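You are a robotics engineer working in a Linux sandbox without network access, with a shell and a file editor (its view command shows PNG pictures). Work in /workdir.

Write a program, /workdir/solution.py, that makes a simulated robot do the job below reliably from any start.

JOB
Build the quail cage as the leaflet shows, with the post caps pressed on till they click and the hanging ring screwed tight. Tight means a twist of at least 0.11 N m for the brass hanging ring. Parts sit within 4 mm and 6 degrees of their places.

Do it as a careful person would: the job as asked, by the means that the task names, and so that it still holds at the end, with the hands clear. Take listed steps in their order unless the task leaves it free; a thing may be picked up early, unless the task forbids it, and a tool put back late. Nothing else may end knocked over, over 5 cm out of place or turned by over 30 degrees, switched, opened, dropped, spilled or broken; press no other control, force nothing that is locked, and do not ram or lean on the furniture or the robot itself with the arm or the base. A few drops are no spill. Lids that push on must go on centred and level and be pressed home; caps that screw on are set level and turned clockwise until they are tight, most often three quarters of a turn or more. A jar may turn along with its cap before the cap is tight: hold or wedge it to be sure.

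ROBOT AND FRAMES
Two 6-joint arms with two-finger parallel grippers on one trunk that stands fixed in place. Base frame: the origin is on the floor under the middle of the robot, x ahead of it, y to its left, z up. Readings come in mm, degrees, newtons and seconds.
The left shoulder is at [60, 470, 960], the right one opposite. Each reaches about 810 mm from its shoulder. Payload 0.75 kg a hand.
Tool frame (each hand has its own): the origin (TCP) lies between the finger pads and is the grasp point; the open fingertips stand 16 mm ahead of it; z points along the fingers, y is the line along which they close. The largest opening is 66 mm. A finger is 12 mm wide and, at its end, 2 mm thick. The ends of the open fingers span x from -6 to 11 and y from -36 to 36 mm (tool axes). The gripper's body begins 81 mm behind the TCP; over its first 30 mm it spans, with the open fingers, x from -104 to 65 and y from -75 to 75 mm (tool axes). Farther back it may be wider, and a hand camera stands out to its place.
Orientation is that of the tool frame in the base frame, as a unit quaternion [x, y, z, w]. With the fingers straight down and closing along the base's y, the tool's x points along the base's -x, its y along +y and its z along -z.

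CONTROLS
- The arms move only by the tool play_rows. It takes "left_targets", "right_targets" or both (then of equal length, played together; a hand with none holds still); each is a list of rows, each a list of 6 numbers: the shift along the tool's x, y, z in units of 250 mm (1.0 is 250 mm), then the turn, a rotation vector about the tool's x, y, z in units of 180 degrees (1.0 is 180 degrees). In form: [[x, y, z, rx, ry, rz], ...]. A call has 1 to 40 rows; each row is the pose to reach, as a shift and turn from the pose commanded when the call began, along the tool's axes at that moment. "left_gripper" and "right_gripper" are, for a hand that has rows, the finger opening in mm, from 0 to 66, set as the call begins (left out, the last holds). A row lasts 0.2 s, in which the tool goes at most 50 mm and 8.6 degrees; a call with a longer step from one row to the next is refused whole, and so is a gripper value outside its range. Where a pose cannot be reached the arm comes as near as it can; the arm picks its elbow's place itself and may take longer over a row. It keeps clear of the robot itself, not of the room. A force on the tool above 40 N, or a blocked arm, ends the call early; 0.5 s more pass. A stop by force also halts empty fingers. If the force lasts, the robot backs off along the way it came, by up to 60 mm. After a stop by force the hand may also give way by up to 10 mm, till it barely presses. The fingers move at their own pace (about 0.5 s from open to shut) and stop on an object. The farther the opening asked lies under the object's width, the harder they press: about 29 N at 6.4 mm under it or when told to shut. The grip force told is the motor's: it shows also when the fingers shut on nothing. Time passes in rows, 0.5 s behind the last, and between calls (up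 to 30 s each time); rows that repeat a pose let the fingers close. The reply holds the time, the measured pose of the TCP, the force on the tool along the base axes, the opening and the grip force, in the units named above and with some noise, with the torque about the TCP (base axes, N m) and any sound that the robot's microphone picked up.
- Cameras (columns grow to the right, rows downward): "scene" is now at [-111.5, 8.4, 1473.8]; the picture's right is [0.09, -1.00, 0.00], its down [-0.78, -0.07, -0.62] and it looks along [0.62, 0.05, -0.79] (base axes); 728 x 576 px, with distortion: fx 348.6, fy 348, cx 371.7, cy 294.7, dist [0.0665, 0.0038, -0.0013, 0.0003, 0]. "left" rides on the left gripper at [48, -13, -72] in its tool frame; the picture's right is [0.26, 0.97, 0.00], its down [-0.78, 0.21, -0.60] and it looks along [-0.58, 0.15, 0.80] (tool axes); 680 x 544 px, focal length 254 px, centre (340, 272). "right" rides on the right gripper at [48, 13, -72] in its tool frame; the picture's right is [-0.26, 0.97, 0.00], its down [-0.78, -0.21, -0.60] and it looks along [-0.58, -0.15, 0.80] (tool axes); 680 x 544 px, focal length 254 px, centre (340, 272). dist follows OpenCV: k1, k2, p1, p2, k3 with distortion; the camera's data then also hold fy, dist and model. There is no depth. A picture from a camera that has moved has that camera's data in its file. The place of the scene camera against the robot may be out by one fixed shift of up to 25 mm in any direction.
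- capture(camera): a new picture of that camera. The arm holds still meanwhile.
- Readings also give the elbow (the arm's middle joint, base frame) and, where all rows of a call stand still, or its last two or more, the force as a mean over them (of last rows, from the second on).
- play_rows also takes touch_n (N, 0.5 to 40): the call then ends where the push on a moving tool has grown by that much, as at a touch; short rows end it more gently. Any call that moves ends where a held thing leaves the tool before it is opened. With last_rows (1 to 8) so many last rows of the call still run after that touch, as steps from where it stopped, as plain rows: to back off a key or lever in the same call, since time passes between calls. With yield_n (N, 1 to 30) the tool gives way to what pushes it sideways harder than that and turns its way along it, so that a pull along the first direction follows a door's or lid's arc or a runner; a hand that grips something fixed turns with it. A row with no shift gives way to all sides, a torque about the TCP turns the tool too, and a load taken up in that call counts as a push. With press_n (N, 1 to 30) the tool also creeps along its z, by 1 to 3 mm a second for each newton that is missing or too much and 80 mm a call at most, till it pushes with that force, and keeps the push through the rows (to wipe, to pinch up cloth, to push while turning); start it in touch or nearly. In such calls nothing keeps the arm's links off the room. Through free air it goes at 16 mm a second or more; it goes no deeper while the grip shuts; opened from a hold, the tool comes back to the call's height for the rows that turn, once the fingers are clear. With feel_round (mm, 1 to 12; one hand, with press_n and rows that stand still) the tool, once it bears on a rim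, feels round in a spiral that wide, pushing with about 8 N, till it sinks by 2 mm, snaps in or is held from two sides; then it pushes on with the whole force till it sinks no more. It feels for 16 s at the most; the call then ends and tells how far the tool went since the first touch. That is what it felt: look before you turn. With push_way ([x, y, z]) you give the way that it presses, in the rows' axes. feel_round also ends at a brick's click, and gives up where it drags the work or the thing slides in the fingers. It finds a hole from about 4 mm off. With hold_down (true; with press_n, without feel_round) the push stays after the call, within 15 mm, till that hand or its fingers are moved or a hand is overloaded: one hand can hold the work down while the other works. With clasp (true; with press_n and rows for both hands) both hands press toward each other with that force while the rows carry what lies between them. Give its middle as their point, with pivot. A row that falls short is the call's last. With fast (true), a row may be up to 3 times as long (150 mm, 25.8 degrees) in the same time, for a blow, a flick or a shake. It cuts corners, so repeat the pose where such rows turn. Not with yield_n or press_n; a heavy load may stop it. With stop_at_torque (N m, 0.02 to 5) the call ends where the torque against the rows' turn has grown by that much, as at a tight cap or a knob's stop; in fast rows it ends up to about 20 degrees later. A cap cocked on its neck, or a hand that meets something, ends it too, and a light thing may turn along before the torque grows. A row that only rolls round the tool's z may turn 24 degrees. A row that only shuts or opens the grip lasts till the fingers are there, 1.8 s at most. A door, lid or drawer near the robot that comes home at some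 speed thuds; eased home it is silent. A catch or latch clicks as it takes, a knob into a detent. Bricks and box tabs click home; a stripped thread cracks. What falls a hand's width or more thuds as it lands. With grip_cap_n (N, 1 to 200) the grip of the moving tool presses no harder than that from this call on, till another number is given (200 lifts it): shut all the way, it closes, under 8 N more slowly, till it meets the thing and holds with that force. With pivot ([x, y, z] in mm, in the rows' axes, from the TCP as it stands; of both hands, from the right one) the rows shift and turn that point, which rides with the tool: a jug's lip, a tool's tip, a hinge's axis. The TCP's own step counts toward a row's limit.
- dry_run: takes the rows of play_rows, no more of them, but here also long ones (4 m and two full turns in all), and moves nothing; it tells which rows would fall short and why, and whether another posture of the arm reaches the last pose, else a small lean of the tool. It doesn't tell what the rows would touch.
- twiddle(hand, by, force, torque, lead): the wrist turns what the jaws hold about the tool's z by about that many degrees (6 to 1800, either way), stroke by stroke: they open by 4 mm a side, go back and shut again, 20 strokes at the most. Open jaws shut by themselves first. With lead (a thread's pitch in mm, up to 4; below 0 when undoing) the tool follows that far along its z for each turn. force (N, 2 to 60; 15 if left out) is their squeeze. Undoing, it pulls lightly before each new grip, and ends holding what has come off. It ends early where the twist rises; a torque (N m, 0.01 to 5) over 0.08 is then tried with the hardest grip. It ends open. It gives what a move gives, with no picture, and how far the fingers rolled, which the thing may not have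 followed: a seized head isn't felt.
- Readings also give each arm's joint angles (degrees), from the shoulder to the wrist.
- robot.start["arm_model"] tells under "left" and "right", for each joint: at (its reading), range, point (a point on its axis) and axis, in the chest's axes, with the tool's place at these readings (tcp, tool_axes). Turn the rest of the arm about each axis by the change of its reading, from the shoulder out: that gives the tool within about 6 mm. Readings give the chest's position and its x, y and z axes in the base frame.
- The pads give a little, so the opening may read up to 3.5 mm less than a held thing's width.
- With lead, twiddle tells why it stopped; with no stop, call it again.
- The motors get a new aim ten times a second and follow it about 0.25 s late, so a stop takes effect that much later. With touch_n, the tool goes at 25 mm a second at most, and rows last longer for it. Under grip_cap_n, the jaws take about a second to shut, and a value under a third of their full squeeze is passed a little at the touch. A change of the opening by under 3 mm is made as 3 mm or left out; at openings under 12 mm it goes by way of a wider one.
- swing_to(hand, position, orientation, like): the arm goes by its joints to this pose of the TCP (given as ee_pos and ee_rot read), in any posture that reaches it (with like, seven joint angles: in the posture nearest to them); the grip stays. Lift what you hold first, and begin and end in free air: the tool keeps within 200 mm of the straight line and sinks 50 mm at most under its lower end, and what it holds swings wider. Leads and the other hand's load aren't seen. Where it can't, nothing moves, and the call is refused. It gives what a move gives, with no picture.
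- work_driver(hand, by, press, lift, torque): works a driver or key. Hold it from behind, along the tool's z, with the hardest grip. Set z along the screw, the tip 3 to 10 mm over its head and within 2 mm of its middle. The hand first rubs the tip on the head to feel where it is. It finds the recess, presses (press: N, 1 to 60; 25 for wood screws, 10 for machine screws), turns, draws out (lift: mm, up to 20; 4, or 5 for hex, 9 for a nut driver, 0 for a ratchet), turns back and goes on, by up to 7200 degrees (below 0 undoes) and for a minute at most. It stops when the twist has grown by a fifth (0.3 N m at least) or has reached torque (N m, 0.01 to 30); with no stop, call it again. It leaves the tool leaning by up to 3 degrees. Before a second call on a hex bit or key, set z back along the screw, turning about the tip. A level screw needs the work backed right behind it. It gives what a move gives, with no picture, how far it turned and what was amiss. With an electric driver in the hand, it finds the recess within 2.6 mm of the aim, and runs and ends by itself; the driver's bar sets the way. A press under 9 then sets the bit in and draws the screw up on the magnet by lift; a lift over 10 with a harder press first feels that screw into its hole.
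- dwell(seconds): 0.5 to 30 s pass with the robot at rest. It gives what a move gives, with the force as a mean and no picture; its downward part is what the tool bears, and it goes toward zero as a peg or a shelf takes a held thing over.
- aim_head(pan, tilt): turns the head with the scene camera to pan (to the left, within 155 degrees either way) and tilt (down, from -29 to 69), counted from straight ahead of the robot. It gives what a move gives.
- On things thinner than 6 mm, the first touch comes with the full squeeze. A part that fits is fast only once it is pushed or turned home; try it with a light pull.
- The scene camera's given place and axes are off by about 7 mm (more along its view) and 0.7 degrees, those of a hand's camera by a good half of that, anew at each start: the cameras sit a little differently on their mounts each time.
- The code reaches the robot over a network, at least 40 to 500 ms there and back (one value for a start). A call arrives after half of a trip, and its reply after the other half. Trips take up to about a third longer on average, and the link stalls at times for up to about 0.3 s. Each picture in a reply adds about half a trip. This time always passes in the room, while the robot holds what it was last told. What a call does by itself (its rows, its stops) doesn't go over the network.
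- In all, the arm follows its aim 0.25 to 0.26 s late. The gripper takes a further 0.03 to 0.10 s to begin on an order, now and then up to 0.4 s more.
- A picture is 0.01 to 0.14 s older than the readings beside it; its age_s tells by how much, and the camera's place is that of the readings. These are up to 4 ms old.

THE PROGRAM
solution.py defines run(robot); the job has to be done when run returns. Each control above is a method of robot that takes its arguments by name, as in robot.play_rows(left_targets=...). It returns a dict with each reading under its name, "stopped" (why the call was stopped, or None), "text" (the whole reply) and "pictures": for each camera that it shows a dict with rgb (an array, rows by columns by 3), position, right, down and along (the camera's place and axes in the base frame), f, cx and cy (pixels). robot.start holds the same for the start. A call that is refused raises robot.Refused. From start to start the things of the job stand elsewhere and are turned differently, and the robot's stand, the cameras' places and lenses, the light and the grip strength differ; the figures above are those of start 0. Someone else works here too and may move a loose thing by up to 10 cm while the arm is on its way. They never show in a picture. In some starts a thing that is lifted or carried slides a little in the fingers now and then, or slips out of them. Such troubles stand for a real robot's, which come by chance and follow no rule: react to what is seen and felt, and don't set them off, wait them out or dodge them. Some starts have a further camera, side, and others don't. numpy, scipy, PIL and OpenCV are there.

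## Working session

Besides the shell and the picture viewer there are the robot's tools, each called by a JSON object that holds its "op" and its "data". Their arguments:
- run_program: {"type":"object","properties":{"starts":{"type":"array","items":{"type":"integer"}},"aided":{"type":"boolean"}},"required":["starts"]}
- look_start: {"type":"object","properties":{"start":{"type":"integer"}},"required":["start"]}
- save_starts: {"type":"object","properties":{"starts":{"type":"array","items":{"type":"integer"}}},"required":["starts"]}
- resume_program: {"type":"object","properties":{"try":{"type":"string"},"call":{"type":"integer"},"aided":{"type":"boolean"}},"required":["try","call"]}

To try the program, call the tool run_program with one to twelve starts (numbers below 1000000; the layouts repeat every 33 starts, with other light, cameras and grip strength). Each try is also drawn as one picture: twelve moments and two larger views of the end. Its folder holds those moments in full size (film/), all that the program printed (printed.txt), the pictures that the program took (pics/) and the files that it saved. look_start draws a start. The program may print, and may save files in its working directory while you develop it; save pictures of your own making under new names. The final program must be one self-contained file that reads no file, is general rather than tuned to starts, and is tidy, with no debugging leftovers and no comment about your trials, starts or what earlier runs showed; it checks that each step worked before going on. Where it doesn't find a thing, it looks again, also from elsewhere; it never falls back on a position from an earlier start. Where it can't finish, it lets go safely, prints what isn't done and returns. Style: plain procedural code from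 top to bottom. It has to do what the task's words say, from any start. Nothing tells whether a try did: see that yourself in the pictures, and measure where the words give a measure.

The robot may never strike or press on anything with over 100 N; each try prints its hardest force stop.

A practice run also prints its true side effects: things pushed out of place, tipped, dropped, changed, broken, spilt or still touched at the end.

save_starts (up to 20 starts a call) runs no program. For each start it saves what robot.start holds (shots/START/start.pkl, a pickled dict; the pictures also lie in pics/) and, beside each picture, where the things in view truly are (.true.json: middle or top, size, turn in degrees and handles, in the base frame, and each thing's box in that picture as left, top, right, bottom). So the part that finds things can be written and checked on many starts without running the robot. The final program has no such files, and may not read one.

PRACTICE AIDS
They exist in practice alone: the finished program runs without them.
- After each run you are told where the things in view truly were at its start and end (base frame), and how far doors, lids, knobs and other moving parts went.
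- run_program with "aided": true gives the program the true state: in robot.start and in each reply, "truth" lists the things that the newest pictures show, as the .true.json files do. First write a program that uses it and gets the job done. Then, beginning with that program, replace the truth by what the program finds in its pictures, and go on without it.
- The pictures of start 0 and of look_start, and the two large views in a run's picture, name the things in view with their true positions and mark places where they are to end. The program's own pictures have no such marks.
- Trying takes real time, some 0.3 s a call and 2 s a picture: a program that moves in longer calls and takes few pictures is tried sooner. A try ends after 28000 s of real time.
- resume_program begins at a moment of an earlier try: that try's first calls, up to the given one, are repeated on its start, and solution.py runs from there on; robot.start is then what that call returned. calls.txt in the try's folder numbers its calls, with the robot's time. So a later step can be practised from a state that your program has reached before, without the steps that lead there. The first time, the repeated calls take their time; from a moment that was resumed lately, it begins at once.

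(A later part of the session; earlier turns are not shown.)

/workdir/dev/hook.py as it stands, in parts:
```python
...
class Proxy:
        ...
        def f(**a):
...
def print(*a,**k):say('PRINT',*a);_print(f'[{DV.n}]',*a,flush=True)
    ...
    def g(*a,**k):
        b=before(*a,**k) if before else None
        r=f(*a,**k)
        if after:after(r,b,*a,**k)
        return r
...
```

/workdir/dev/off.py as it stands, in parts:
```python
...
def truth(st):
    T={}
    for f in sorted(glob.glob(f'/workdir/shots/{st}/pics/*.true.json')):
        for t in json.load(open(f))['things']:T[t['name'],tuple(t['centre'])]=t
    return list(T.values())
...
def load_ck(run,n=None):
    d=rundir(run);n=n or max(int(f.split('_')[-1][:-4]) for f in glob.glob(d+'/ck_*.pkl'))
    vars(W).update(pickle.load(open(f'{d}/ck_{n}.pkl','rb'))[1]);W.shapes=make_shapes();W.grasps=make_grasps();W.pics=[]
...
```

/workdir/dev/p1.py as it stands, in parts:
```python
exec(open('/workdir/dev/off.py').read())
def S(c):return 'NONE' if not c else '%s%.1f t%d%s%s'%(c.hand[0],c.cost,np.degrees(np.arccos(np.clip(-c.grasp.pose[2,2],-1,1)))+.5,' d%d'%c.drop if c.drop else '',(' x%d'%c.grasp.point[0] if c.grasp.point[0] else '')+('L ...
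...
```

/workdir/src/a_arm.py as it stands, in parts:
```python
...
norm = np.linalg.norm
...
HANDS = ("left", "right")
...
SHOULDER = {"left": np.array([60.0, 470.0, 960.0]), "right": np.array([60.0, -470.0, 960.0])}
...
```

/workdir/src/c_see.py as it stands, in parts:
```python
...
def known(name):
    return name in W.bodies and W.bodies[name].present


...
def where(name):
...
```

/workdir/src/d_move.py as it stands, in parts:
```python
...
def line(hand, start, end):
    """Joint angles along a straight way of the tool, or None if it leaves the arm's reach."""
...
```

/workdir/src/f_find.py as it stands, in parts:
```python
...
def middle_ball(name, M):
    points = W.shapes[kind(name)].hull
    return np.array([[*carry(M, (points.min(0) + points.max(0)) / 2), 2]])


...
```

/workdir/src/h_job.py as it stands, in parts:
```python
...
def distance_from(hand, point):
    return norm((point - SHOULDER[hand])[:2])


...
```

```bash
cd /workdir; ls shots | tr '\n' ' '; cat dev/p1.py dev/tru.py; cat > /tmp/a.py <<'E'
exec(open('dev/off.py').read())
for s in range(33):
    T=truth(s);r=[t for t in T if 'ring' in t['name']];c=[t for t in T if 'cap' in t['name']]
    d=lambda t:int(min(norm(np.subtract(t['centre'][:2],SHOULDER[h][:2])) for h in HANDS))
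    print(s,[(t['centre'][:2],d(t),t.get('yaw')) for t in r],sorted(d(t) for t in c),end=' | ' if s%2==0 else '\n')
E
python3 /tmp/a.py
```

```text
0 1 10 11 12 13 14 15 16 17 18 19 2 20 21 22 23 24 25 26 27 28 29 3 30 31 32 4 5 6 7 8 9 exec(open('/workdir/dev/off.py').read())
def S(c):return 'NONE' if not c else '%s%.1f t%d%s%s'%(c.hand[0],c.cost,np.degrees(np.arccos(np.clip(-c.grasp.pose[2,2],-1,1)))+.5,' d%d'%c.drop if c.drop else '',(' x%d'%c.grasp.point[0] if c.grasp.point[0] else '')+('L' if abs(c.grasp.pose-c.grasp.taken).max()>1e-6 else ''))
for st in map(int,sys.argv[1:]):
    t=time.time();from_truth(st);W.site=building_place();put('floor',None,W.site,np.zeros(6));out=[]
    for n in WELLS:put(n,'floor',pose([*WELLS[n][:2],-14]),np.zeros(6))
    def do(job):
        c=plan(job);out.append(job.name.replace(' ','')[:1]+':'+S(c));put(job.name,job.base,inv(where(job.base))@job.seats()[c.seat if c else 0],np.zeros(6));W.placed.append(job.name)
        if c and job.name in POSTS:W.post_at[tmp[0]]=job.name
    place=do
    for k in range(4):
        tmp=[max([c for c in range(4) if c not in W.post_at],key=lambda k: distance_from("right", corner_point(k)))];place_post()
    out=[o for o in out if 'NONE' in o or float(o[3:6])>1.3]
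    for s in list(SIDES)[:3]:place_wall(s)
    do(panel_job("gate", SIDES["front"]));do(panel_job("door", SIDES["front"], 46))
    if known('roof'):rp=where('roof')[:2,3].round();do(roof_job())
    else:rp=None;put('roof','floor',pose([0,0,140]),np.zeros(6))
    cc=[{h[0]:round(float(v),1) for h,v in cap_costs(k).items()} for k in range(4)]
    h=nearer_hand('roof');put('ring',None,flat(300,-SENSE[h]*560,TABLE)@LYING['ring'],np.zeros(6));j=side_job('ring',h,from_above);put('ring',None,j.seats()[0],np.zeros(6));j=ring_job(h);out.append('R:'+S(plan(j))+' lean%.1f'%np.degrees(np.arccos(j.seats()[0][2,2])))
    print(st,W.site[:2,3].round(),round(yaw_of(W.site)),rp,*out,'|',*['%s/%s'%(c['l'],c['r']) for c in cc],'%.0fs'%(time.time()-t),flush=True)
def load_truth(T,s=1.):
    g=[t for t in T if 'gate' in t['name']][0]['centre']
    put('racks',None,flat(g[0]-360,g[1]-260,TABLE),[s,s,0.1,0,0,.05])
    put('leaflet','racks',pose([700,-32,0],turn([0,17,0])),np.zeros(6))
    for k in range(4):put(f'post {k}','racks',POST_SLOTS[k],[.3,.3,.1,.7,.7,1])
    for k,n in enumerate(['gate','door','wall 0','wall 1','wall 2']):put(n,'racks',PANEL_SLOTS[k],[.5,1,.1,.1,.7,.3])
    for t in T:
        n=t['name'];x,y,z=t['centre']
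        if 'floor' in n:put('floor',None,flat(x,y,TABLE+30,t['yaw']),[s,s,.1,0,0,s])
        elif 'roof' in n:put('roof',None,flat(x,y,TABLE,t['yaw']),[s,s,.1,0,0,s])
        elif 'cup' in n or 'dish' in n:m='dish' if 'dish' in n else n.split()[0];put(m,None,flat(x,y,TABLE),[s,s,0,0,0,0])
0 [] [321, 391] | 1 [] [325, 469]
2 [] [448, 555] | 3 [] [384, 481]
4 [] [453, 459] | 5 [] [347, 491]
6 [] [432, 618] | 7 [] [477, 555]
8 [] [415, 484] | 9 [] [312, 429]
10 [] [477, 491] | 11 [] [358, 725]
12 [] [395, 507] | 13 [] [289, 386]
14 [] [280, 298] | 15 [] [343, 663]
16 [] [277, 361] | 17 [] [435, 531]
18 [] [325, 383] | 19 [] [306, 401]
20 [] [302, 531] | 21 [] [531, 634]
22 [] [324, 529] | 23 [] [418, 437]
24 [] [327, 425] | 25 [] [327, 338]
26 [] [338, 425] | 27 [] [280, 282]
28 [] [322, 382] | 29 [] [446, 645]
30 [] [331, 518] | 31 [] [377, 516]
32 [] [489, 547] | 
```

```bash
cd /workdir; cat > /tmp/a.py <<'E'
exec(open('dev/off.py').read())
P=[]
for s in range(33):
    T=truth(s);g=[t for t in T if 'gate' in t['name']][0]['centre'];o=np.array([g[0]-360,g[1]-260])
    for t in T:
        if any(w in t['name'] for w in('cap','cup','dish','roof','floor')):P.append((t['name'][-4:],*(t['centre'][:2]-o),*t['centre'][:2]))
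R={}
for d in sorted(glob.glob('runs/0*')):
    cks=sorted(int(f.split('_')[-1][:-4]) for f in glob.glob(d+'/ck_*.pkl'))
    if not cks or cks[0]>40:continue
    try:
        load_ck(d[5:],cks[0])
        if known('ring'):R[int(d.split('start')[1])]=(middle_ball('ring',where('ring'))[0,:2]-where('racks')[:2,3]).round(),int(min(distance_from(h,where('ring')[:3,3]) for h in HANDS))
    except Exception as e:pass
print(R)
im=np.full((600,1400,3),255,np.uint8)
col={' cap':(0,160,220),' cup':(200,0,0),'dish':(200,100,0),'roof':(0,0,200),'loor':(0,100,0)}
for n,x,y,_,_ in P:cv2.circle(im,(int(700-y),int(800-x)),5,col[n],-1)
for (x,y),_ in R.values():cv2.circle(im,(int(700-y),int(800-x)),7,(0,0,0),2)
for x in range(200,800,100):cv2.line(im,(0,800-x),(1400,800-x),(200,200,200));cv2.putText(im,str(x),(0,800-x),0,.5,(0,0,0))
for y in range(-600,700,100):cv2.line(im,(700-y,0),(700-y,600),(200,200,200));cv2.putText(im,str(y),(700-y,15),0,.5,(0,0,0))
cv2.imwrite('v/a.png',im)
E
python3 /tmp/a.py
```

```text
{10: (array([292., 316.]), 291), 19: (array([294., 302.]), 249), 27: (array([361., 439.]), 299), 0: (array([276., 204.]), 261), 2: (array([281., 315.]), 286), 6: (array([400., 404.]), 328), 14: (array([387., 412.]), 357), 22: (array([683., 342.]), 656), 31: (array([304., 311.]), 254), 12: (array([346., 397.]), 304), 15: (array([320., 468.]), 281), 18: (array([359., 396.]), 291), 21: (array([513., 452.]), 442), 25: (array([684., 345.]), 637), 4: (array([294., 153.]), 334), 7: (array([650., 344.]), 632), 9: (array([471., 510.]), 434)}
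```

View /workdir/v/a.png

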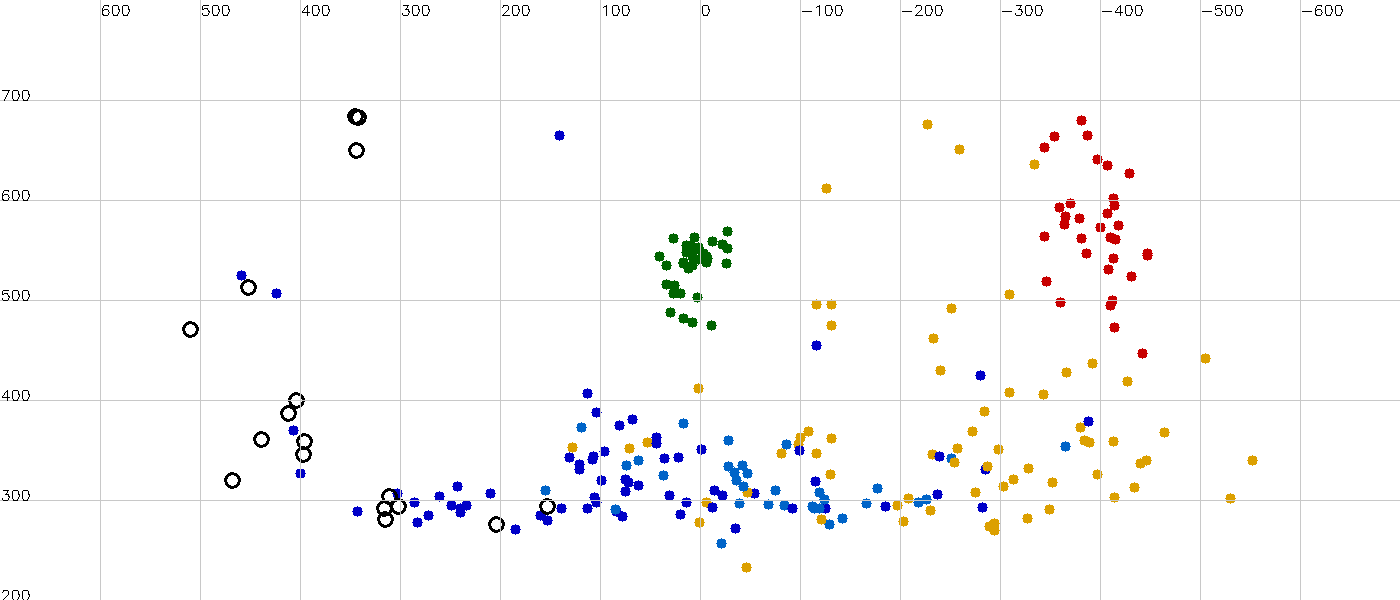

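```bash
cd /workdir && ls && wc -l src/*.py && ls runs | tail -20
```

```text
__pycache__
build.sh
dev
mont.py
pics
runs
shots
show.py
solution.py
src
start0
v
   152 src/a_arm.py
   152 src/b_parts.py
   415 src/c_see.py
   303 src/d_move.py
   204 src/e_look.py
   205 src/f_find.py
   405 src/g_handle.py
   429 src/h_job.py
   132 src/z_run.py
  2397 total
011_start6
012_start14
012_start2
012_start22
012_start31
012_start6
013_start2
014_start0
014_start12
014_start15
014_start18
014_start2
014_start21
014_start25
014_start4
014_start7
014_start9
015_start7
016_start7
017_start7
```

```bash
cd /workdir && cat src/g_handle.py
```

```text
# ---------------------------------------------------------------- planning grasps

ROUND = range(0, 360, 15)
BACK = 45.0  # the length of the straight approach


def grasps_at(points, yaws, tilts, best_tilt, width, depth=9.0, rolls=(0, 180), cost=0.0, lean=0.0, pad=PAD_X):
    """Grasps: tool poses in a part's frame, with their costs. The pads meet the points depth ahead of the TCP.
    A grasp may be taken with a lean about the part's x; the part then swings into line with the pads."""
    return [SimpleNamespace(pose=pose(point, R) @ pose([-pad, 0, -depth]), point=point, width=width,
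                            taken=pose(point, turn([lean, 0, 0]) @ R) @ pose([-pad, 0, -depth]),
                            wide=min(width + 18, 66), ajar=min(width + 13, 66),
                            cost=cost + abs(tilt - best_tilt) / 60 + abs(point[0]) / 40 + abs(lean) / 12)
            for point in np.array(points, float) for yaw in yaws for tilt in tilts
            for R in [pointing(yaw, tilt, roll) for roll in rolls]]


def make_grasps():
    grasps = {name: grasps_at([(0, 0, 24)], ROUND, (0, 12, 24, 36, 48), 0, 2 * r) for name, r in CUP_RADIUS.items()}
    grasps["post"] = [grasp for below, cost in ((34, 0), (22, 0.2)) for grasp in grasps_at(
        [(0, 0, POST_TOP - below)], range(0, 360, 90), range(0, 100, 10), 20, 22, 6, cost=cost)]
    for grasp in grasps["post"]:
        grasp.cost += 0.5 * (grasp.pose[2, 0] > 0.2)  # from above, the camera does not see the post's foot
    for name, h in PANEL_HEIGHT.items():
        grasps[name] = [grasp for depth, cost in ((-2, 0), (11, 0.3)) for lean in (0, -6, 6, -12, 12)
                        for grasp in grasps_at([(x, 0, h - 6) for x in (0, -16, 16, -32, 32)], (0, 180),
                                               range(0, 70, 10), 0, 6, depth, cost=cost, lean=lean)]
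    grasps["roof"] = grasps_at([(0, 0, 61)], ROUND, range(0, 90, 10), 0, 25, 6)
    grasps["cap"] = (grasps_at([(0, 0, 12)], ROUND, range(0, 141, 8), 48, 20.5, 11)
                     + grasps_at([(0, 0, 15.5)], ROUND, [90], 90, 31.5, 10, (90, 270), 1.5))
    grasps["ring"] = (grasps_at([(0, 0, EYE_MIDDLE)], (90, 270), range(54, 141, 6), 64, 2 * (EYE + WIRE), 12)
                      + grasps_at([(0, 0, 7)], (90, 270), range(60, 141, 10), 105, 2 * BARREL[0], 10, cost=0.3)
                      + grasps_at([(0, 0, 9)], (0, 180), (0,), 0, 2 * BARREL[0], 10, (0,), pad=0.7))
    grasps["presser"] = grasps_at([(0, 0, 25.5)], ROUND, range(0, 36, 6), -10, 12.5, 16)
    return grasps


def awkwardness(hand, tool, rise, on_tool, world, open_world=None):
    """The cost of working at a tool pose, coming along the fingers and leaving upward or the reverse."""
    poses = [tool, lifted(tool, rise), tool @ pose([0, 0, -BACK]), tool @ pose([0, 0, -15]), lifted(tool, rise / 2)]
    postures, gap = [], 25.0
    for M in poses:
        postures.append(reach(hand, M))
        if postures[-1] is None or np.abs(postures[-1] - postures[0]).max() > 75:
            return np.inf
    for k, q in enumerate(postures):
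        gap = min(gap, room(hand, q, on_tool, world if k in (1, 4) or open_world is None else open_world))
        if gap < 1.0:
            return np.inf
    return max(map(strain, postures)) + max(1 - gap / 10, 0)


def drop_for(hand, grasp, job, seat, world):
    """The cost of bringing a part in this grasp to a seat, and the least height over it to let go at."""
    tool, on_tool = seat @ grasp.pose, hand_balls(hand, grasp.ajar)
    q, options = reach(hand, lifted(tool, job.hover)), [(np.inf, 0)]
    for drop in job.drops if q is not None else ():
        if drop / 30 < min(options)[0]:
            options.append((awkwardness(hand, lifted(tool, drop), job.hover - drop, on_tool, world) + drop / 30, drop))
    return (*min(options), q)


def seat_for(hand, grasp, job, world, start, memory):
    """The cheapest seat for a part that is brought from the posture start: cost, the seat's number, and the
    height to let go at. For screwing, the wrist is best wound back."""
    options = [(np.inf, 0, 0)]
    for k, seat in enumerate(job.seats()):
        key = hand, grasp.ajar, np.rint(seat @ grasp.pose * [20, 20, 20, 0.5]).astype(int).tobytes()
        if key not in memory:
            memory[key] = drop_for(hand, grasp, job, seat, world)
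        cost, drop, q = memory[key]
        if cost < np.inf:
            way = (SENSE[hand] * q[5] + 171) / 100 if job.fasten is screw_on else np.abs(q - start).sum() / 1200
            options.append((cost + way, k, drop))
    return min(options)


def ways_to_take(job, M):
    """The hands and grasps, cheapest first, that may take a part lying at the pose M, judged by reach alone."""
    options = []
    for grasp in filter(job.suits, W.grasps[kind(job.name)]):
        tool = M @ grasp.taken
        if abs(tool[2, 1]) < 0.4 and tool[2, 2] < 0.02:
            cost, postures = grasp.cost + 3 * abs(tool[2, 1]), [(hand, reach(hand, tool)) for hand in HANDS]
            options += [(cost + strain(q), cost, hand, grasp, q) for hand, q in postures if q is not None]
    return sorted(options, key=lambda option: option[0])


def rise_of(name):
    """How far a part is lifted straight up to come free."""
    return 45 if name in PANELS else 35


def plan(job):
    """The best hand and grasp for taking a part to one of the job's seats, or None."""
    name, best, memory = job.name, None, {}
    M, world, open_world = where(name), solids(without=name), solids()
    for least, cost, hand, grasp, q in ways_to_take(job, M):
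        if best and least > best.cost - 0.25:
            break
        cost += awkwardness(hand, M @ grasp.taken, rise_of(name), hand_balls(hand, grasp.wide), world,
                            world if name in CAPS + ["ring"] else open_world)
        if cost < (best.cost if best else np.inf):
            placing, seat, drop = seat_for(hand, grasp, job, world, q, memory)
            if cost + placing < (best.cost if best else np.inf):
                best = SimpleNamespace(cost=cost + placing, hand=hand, grasp=grasp, seat=seat, drop=drop)
    return best


# ---------------------------------------------------------------- taking and setting down

def landmarks():
    """The parts by which the cage is told, the plainest first."""
    return [name for name in W.placed if known(name) and name in ["roof", *WELLS, *POSTS]] + ["floor"]


def shaken(share):
    """Allows for the cage sliding on the table, and for its posts and roof shifting in their play."""
    for name in landmarks():
        if name == "floor":
            loosen(name, share * np.array([2.8, 2.8, 0, 0, 0, 1.4]))
        elif name not in WELLS:
            loosen(name, share * np.array([0.1, 0.1, 0.1, 0.7, 0.7, 0.5] if name in POSTS else [1, 1, 0.3, 0.1, 0.1, 0.4]))


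def spot(name, cameras, spread):
    """Looks at a part, and at the cage if the part is on it or both cameras look. Tells whether the part was seen."""
    loosen(name, spread)
    names = [name]
    if len(cameras) > 1 or "floor" in family_line(name):
        shaken(0.15)
        names = list(dict.fromkeys(landmarks() + names))
    suspects = [body for body in dict.fromkeys(["floor", name]) if body in names and W.bodies[body].parent != "racks"]
    return found(look(cameras, names, suspects)[name])


def note_rest(name, parent, M):
    """Remembers a pose at which a part may be found if it gets lost."""
    W.rests[name] = [(parent, inv(where(parent)) @ M)] + W.rests.get(name, [])[:1]


def lose(name):
    """Forgets where a part is, and looks for it in the last pictures."""
    note_rest(name, W.bodies[name].parent, where(name))
    W.hints, W.bodies[name].present = [where(name)[:3, 3]], False
    W.hints += discover(W.pics[-1], [name])


def take(name, hand, grasp):
    """Closes the fingers, which stand open before the part, on it."""
    arm = W.arm[hand]
    for distance in (BACK, 22):
        if distance < BACK:
            slide(hand, where(name) @ grasp.taken @ pose([0, 0, -distance]))
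        loose = W.bodies[name].parent is None
        if not spot(name, [hand], NUDGE if loose else NUDGE / 2) and loose:
            lose(name)
            raise Trouble(f"the {name} is not where it was")
    tool = where(name) @ grasp.taken
    settle(hand, tool @ pose([0, 0, -16]), TIPS, 1.5, 2)
    slide(hand, tool, 0.2)
    settle(hand, tool, TIPS, 0.9, 3)
    set_fingers(hand, 0)
    if not max(grasp.width - 5, 2) < arm.opening < grasp.width + 4:
        lose(name)
        raise Trouble(f"the fingers missed the {name}")
    note_rest(name, W.bodies[name].parent, where(name))
    arm.home, local = W.rests[name][0], inv(where(hand)) @ where(name)
    point, across = carry(local, grasp.point), local[:3, :3] @ grasp.pose[:3, 1]
    R = turn(np.degrees(cross(across, np.array([0, 1.0, 0])))) @ local[:3, :3]
    arm.held, arm.grasp = name, grasp
    put(name, hand, pose(point * [1, 0, 1] - R @ grasp.point, R), [1, 0.4, 1, 1, 1.5, 1])


def grasp_in(hand):
    """The grasp as the hand has it now."""
    return SimpleNamespace(pose=inv(where(W.arm[hand].held)) @ where(hand), ajar=W.arm[hand].grasp.ajar)


def post_observer(hand, job, grasp, number, drop, afresh=False):
    """Takes the other hand to where it will see the part go in."""
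    seat = job.seats()[number]
    poses = [lifted(seat, job.entry + 7), lifted(seat, job.hover), lifted(seat, drop), where(job.name)]
    tools = [M @ grasp.pose for M in poses]
    postures = [backward(hand, tool) for tool in tools + [tools[2] @ pose([0, 0, -BACK])]]
    busy = [arm_balls(hand, q, hand_balls(hand, grasp.ajar)) for q in postures if q is not None]
    keys = carry(lifted(seat, job.entry), job.keys)
    subjects = {mate: subject_at(keys[[norm(keys - where(mate)[:3, 3], axis=1).argmin()]], where(mate),
                                 [1.5, 1.5, 1, 0.5, 0.5, 0.7]) for mate in job.mates}
    subjects[job.name] = subject_at(keys, tools[0], [1.5, 1.5, 1.5, 0.5, 2.5, 0.5])
    watch(OTHER[hand], subjects, busy or [other_balls(OTHER[hand])], {job.name: poses[0]}, afresh)


def check_grip(hand):
    if W.arm[hand].opening < 2:
        raise Trouble(f"the {W.arm[hand].held} has slipped out")


def fetch(job, choice):
    name, hand, grasp = job.name, choice.hand, choice.grasp
    tool = where(name) @ grasp.taken
    make_way(hand, [tool, tool @ pose([0, 0, -BACK]), lifted(tool, rise_of(name))])
    travel(hand, reach(hand, tool @ pose([0, 0, -BACK])), grasp.wide)
    if job.mates:
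        post_observer(hand, job, grasp, choice.seat, choice.drop)
    take(name, hand, grasp)
    slide(hand, lifted(where(hand), rise_of(name)), 0.2, free=False)


def tool_for(hand, seat):
    """The tool pose that has the held part at the seat."""
    return seat @ grasp_in(hand).pose


def height_over(name, seat):
    return where(name)[2, 3] - seat[2, 3]


def lower(hand, job, seat, end):
    """Lowers the held part in steps to the height end over its seat. Returns the height at which it came to rest."""
    height = min(height_over(job.name, seat), job.entry + 5)
    for _ in range(24):
        rest = height_over(job.name, seat)
        if rest < end + 0.8 or rest - height > (job.push if rest < job.entry - 3 else 5):
            break
        step = 20 if rest < job.entry - 10 and rest - height < 3 else 3.5
        height = max(height - step, min(height - 2.5, end + 1))
        slide(hand, tool_for(hand, lifted(seat, height)), 0.2, free=height > job.entry + 1)
    return height_over(job.name, seat)


def sight(hand, job, number, drop, afresh):
    """Looks at the held part and its mates, from further sides until the other hand's camera has seen them."""
    for count in range(3 if job.mates else 1):
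        check_grip(hand)
        if job.mates and (afresh or count):
            post_observer(hand, job, grasp_in(hand), number, drop, afresh=True)
        spot(job.name, [OTHER[hand], hand] if job.mates else [hand], SLIP * 0.7)
        seen = sum(found(best_share(mate), 0.4) for mate in job.mates)
        if job.mates and found(W.shares[OTHER[hand]][job.name]) and 2 * seen >= len(job.mates):
            return


def carry_over(hand, job):
    """Carries the held part to above the best seat. Returns the seat's number and the height to let go at."""
    check_grip(hand)
    spot(job.name, [hand], SLIP)
    world, (aside, height) = solids(without=job.name), misfit(job)
    if job.mates and aside < 8 and height < job.entry:
        return nearest_seat(job), drop_for(hand, grasp_in(hand), job, job.seats()[nearest_seat(job)], world)[1]
    cost, number, drop = seat_for(hand, grasp_in(hand), job, world, angles(hand), {})
    if cost == np.inf:
        cost, number, drop = seat_for(hand, W.arm[hand].grasp, job, world, angles(hand), {})
    goal = reach(hand, tool_for(hand, lifted(job.seats()[number], job.hover))) if cost < np.inf else None
    if goal is None:
        raise Trouble(f"the {job.name} cannot be brought to its place")
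    tool = tool_for(hand, lifted(job.seats()[number], drop))
    make_way(hand, [forward(hand, goal), tool, tool @ pose([0, 0, -BACK])])
    travel(hand, goal)
    return number, drop


def go_on(hand, job, number, drop):
    """Looks whether a wide part has entered at all of its keys, as it may just have swung in the fingers, and if so
    lowers it on. Returns its height."""
    loosen(job.name, SLIP)
    sight(hand, job, number, drop, False)
    seat = job.seats()[number]
    miss = carry(where(job.name), job.keys) - carry(seat, job.keys)
    if miss[:, 2].max() > job.entry - 5 or norm(miss[:, :2], axis=1).max() > 6:
        return job.entry
    return lower(hand, job, seat, drop)


def set_down(hand, job):
    """Carries the held part to a seat and lowers it in. What has gone in deep is never pulled out again, as the
    cage would come along. Returns the seat's number."""
    name, wide = job.name, len(job.keys) > 1
    number, drop = carry_over(hand, job)
    note_rest(name, job.base, job.seats()[number])
    sight(hand, job, number, drop, False)
    for count in range(6):
        rest = height_over(name, job.seats()[number])
        if job.mates and rest > job.entry - 1:
            if not W.arm[hand].anchored or count:
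                anchor(hand)
            slide(hand, tool_for(hand, lifted(job.seats()[number], job.entry + 7)))
        if job.mates:
            sight(hand, job, number, drop, count in (2, 4))
        seat, keys = job.seats()[number], carry(inv(grasp_in(hand).pose), job.keys)
        cost, least, _ = drop_for(hand, grasp_in(hand), job, seat, solids(without=name))
        drop = least if cost < np.inf else drop
        if rest > job.entry - 1:
            settle(hand, tool_for(hand, lifted(seat, job.entry + 5)), keys, 0.8 if job.mates else 2, 4)
        rest = lower(hand, job, seat, max(drop, job.entry - 19) if wide and rest > job.entry - 14 else drop)
        if wide and rest < job.entry - 3:
            rest = go_on(hand, job, number, drop)
        deep = rest < job.entry - 14
        if job.fasten(hand, job, seat) if job.fasten else rest < drop + 3 or deep and (rest < 60 or count > 1):
            return number
        clearance = 1 if deep else job.entry + 10 - (carry(where(name), job.keys) - carry(seat, job.keys))[:, 2].min()
        slide(hand, lifted(where(hand), clearance), 0.2, free=False)
        shaken(1)
        loosen(name, SLIP + 0.5)
    raise Trouble(f"the {name} does not go into its place")


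def inspect(hand, job, spread):
    """Looks, if need be from further sides, whether a part that this hand has let go lies where it is thought to."""
    name, other = job.name, OTHER[hand]
    if not job.mates:
        return spot(name, [hand], spread)
    for count in range(3):
        if count:
            subject = subject_at(carry(where(name), job.keys), where(name), [2, 2, 4, 1, 1, 1])
            watch(other, {name: subject}, [other_balls(other)], {}, True)
        spot(name, [other, hand], spread)
        if found(W.shares[other][name] if name in PANELS else best_share(name), 0.5):
            return True
    return found(best_share(name), 0.6)


def let_go(hand, job, seat):
    """Opens the fingers, draws them back and looks whether the part has stayed."""
    arm, name = W.arm[hand], job.name
    set_fingers(hand, max(arm.grasp.ajar, arm.opening + 8))
    arm.held = None
    put(name, job.base, inv(where(job.base)) @ seat, job.play)
    slide(hand, where(hand) @ pose([0, 0, -BACK]), free=False)
    anchor(hand)
    shaken(1 if job.mates else 0)
    if not inspect(hand, job, np.multiply(job.play, 0.5)):
        lose(name)
        hunt([name], W.hints)


def nearest_seat(job):
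    return np.argmin([norm(turn_of(seat[:3, :3] @ where(job.name)[:3, :3].T)) for seat in job.seats()])


def misfit(job):
    """How far (mm) the part is off the nearest of its seats: to the side, and in height."""
    points = np.vstack([job.keys, job.keys[0] + 30 * UP])
    misses = [np.abs(carry(where(job.name), points) - carry(seat, points)) for seat in job.seats()]
    miss = min(misses, key=np.sum)
    return norm(miss[:, :2], axis=1).max(), miss[:, 2].max()


def bring(job, choice):
    """Takes a part and sets it down on one of the job's seats."""
    if not holder(job.name):
        fetch(job, choice)
    hand = holder(job.name)
    number = set_down(hand, job)
    let_go(hand, job, job.seats()[number])


def push_home(job):
    """Takes hold of a part that has stuck on its way in, and pushes it on."""
    seat, top = job.seats()[nearest_seat(job)], where(job.name)
    rest = height_over(job.name, seat)
    choice = plan(SimpleNamespace(**{**vars(job), "seats": lambda: [seat], "hover": rest + 1,
                                     "drops": [drop for drop in job.drops if drop < rest - 3]}))
    if choice:
        hand, tool = choice.hand, top @ choice.grasp.taken @ pose([0, 0, -BACK])
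        make_way(hand, [tool, top @ choice.grasp.taken, seat @ choice.grasp.pose])
        travel(hand, reach(hand, tool), choice.grasp.wide)
        take(job.name, hand, choice.grasp)
        lower(hand, job, seat, choice.drop - 3)
        let_go(hand, job, seat)


def sits(job):
    """Whether a part is in its seat. If it has only gone in part of the way, it is pushed home first."""
    if holder(job.name) or not job.mates:
        return False
    for allowed in (3.5, 6):
        aside, height = misfit(job)
        if aside < 6 and allowed < height < job.entry - 2 and not job.fasten:
            push_home(job)
    aside, height = misfit(job)
    return job.name in W.fastened if job.fasten else aside < 6 and height < max(7, job.entry - 14)


def deliver(name, stages):
    """Does the first of the jobs that stages() gives. The later ones lay the part so that earlier ones can be done."""
    allowed = 9
    for _ in range(5):
        hunt([name], W.hints)
        jobs = stages()
        if sits(jobs[0]):
            return
        for rank, job in enumerate(jobs[:allowed]):
            choice = None if holder(name) else plan(job)
            if choice or holder(name) and job.suits(W.arm[holder(name)].grasp) and rank == W.rank:
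                break
        else:
            break
        W.rank, allowed = rank, max(rank, 1)
        bring(job, choice)
        if rank == 0 and not job.mates:
            return
    raise Trouble(f"no grasp brings the {name} to its place")
```

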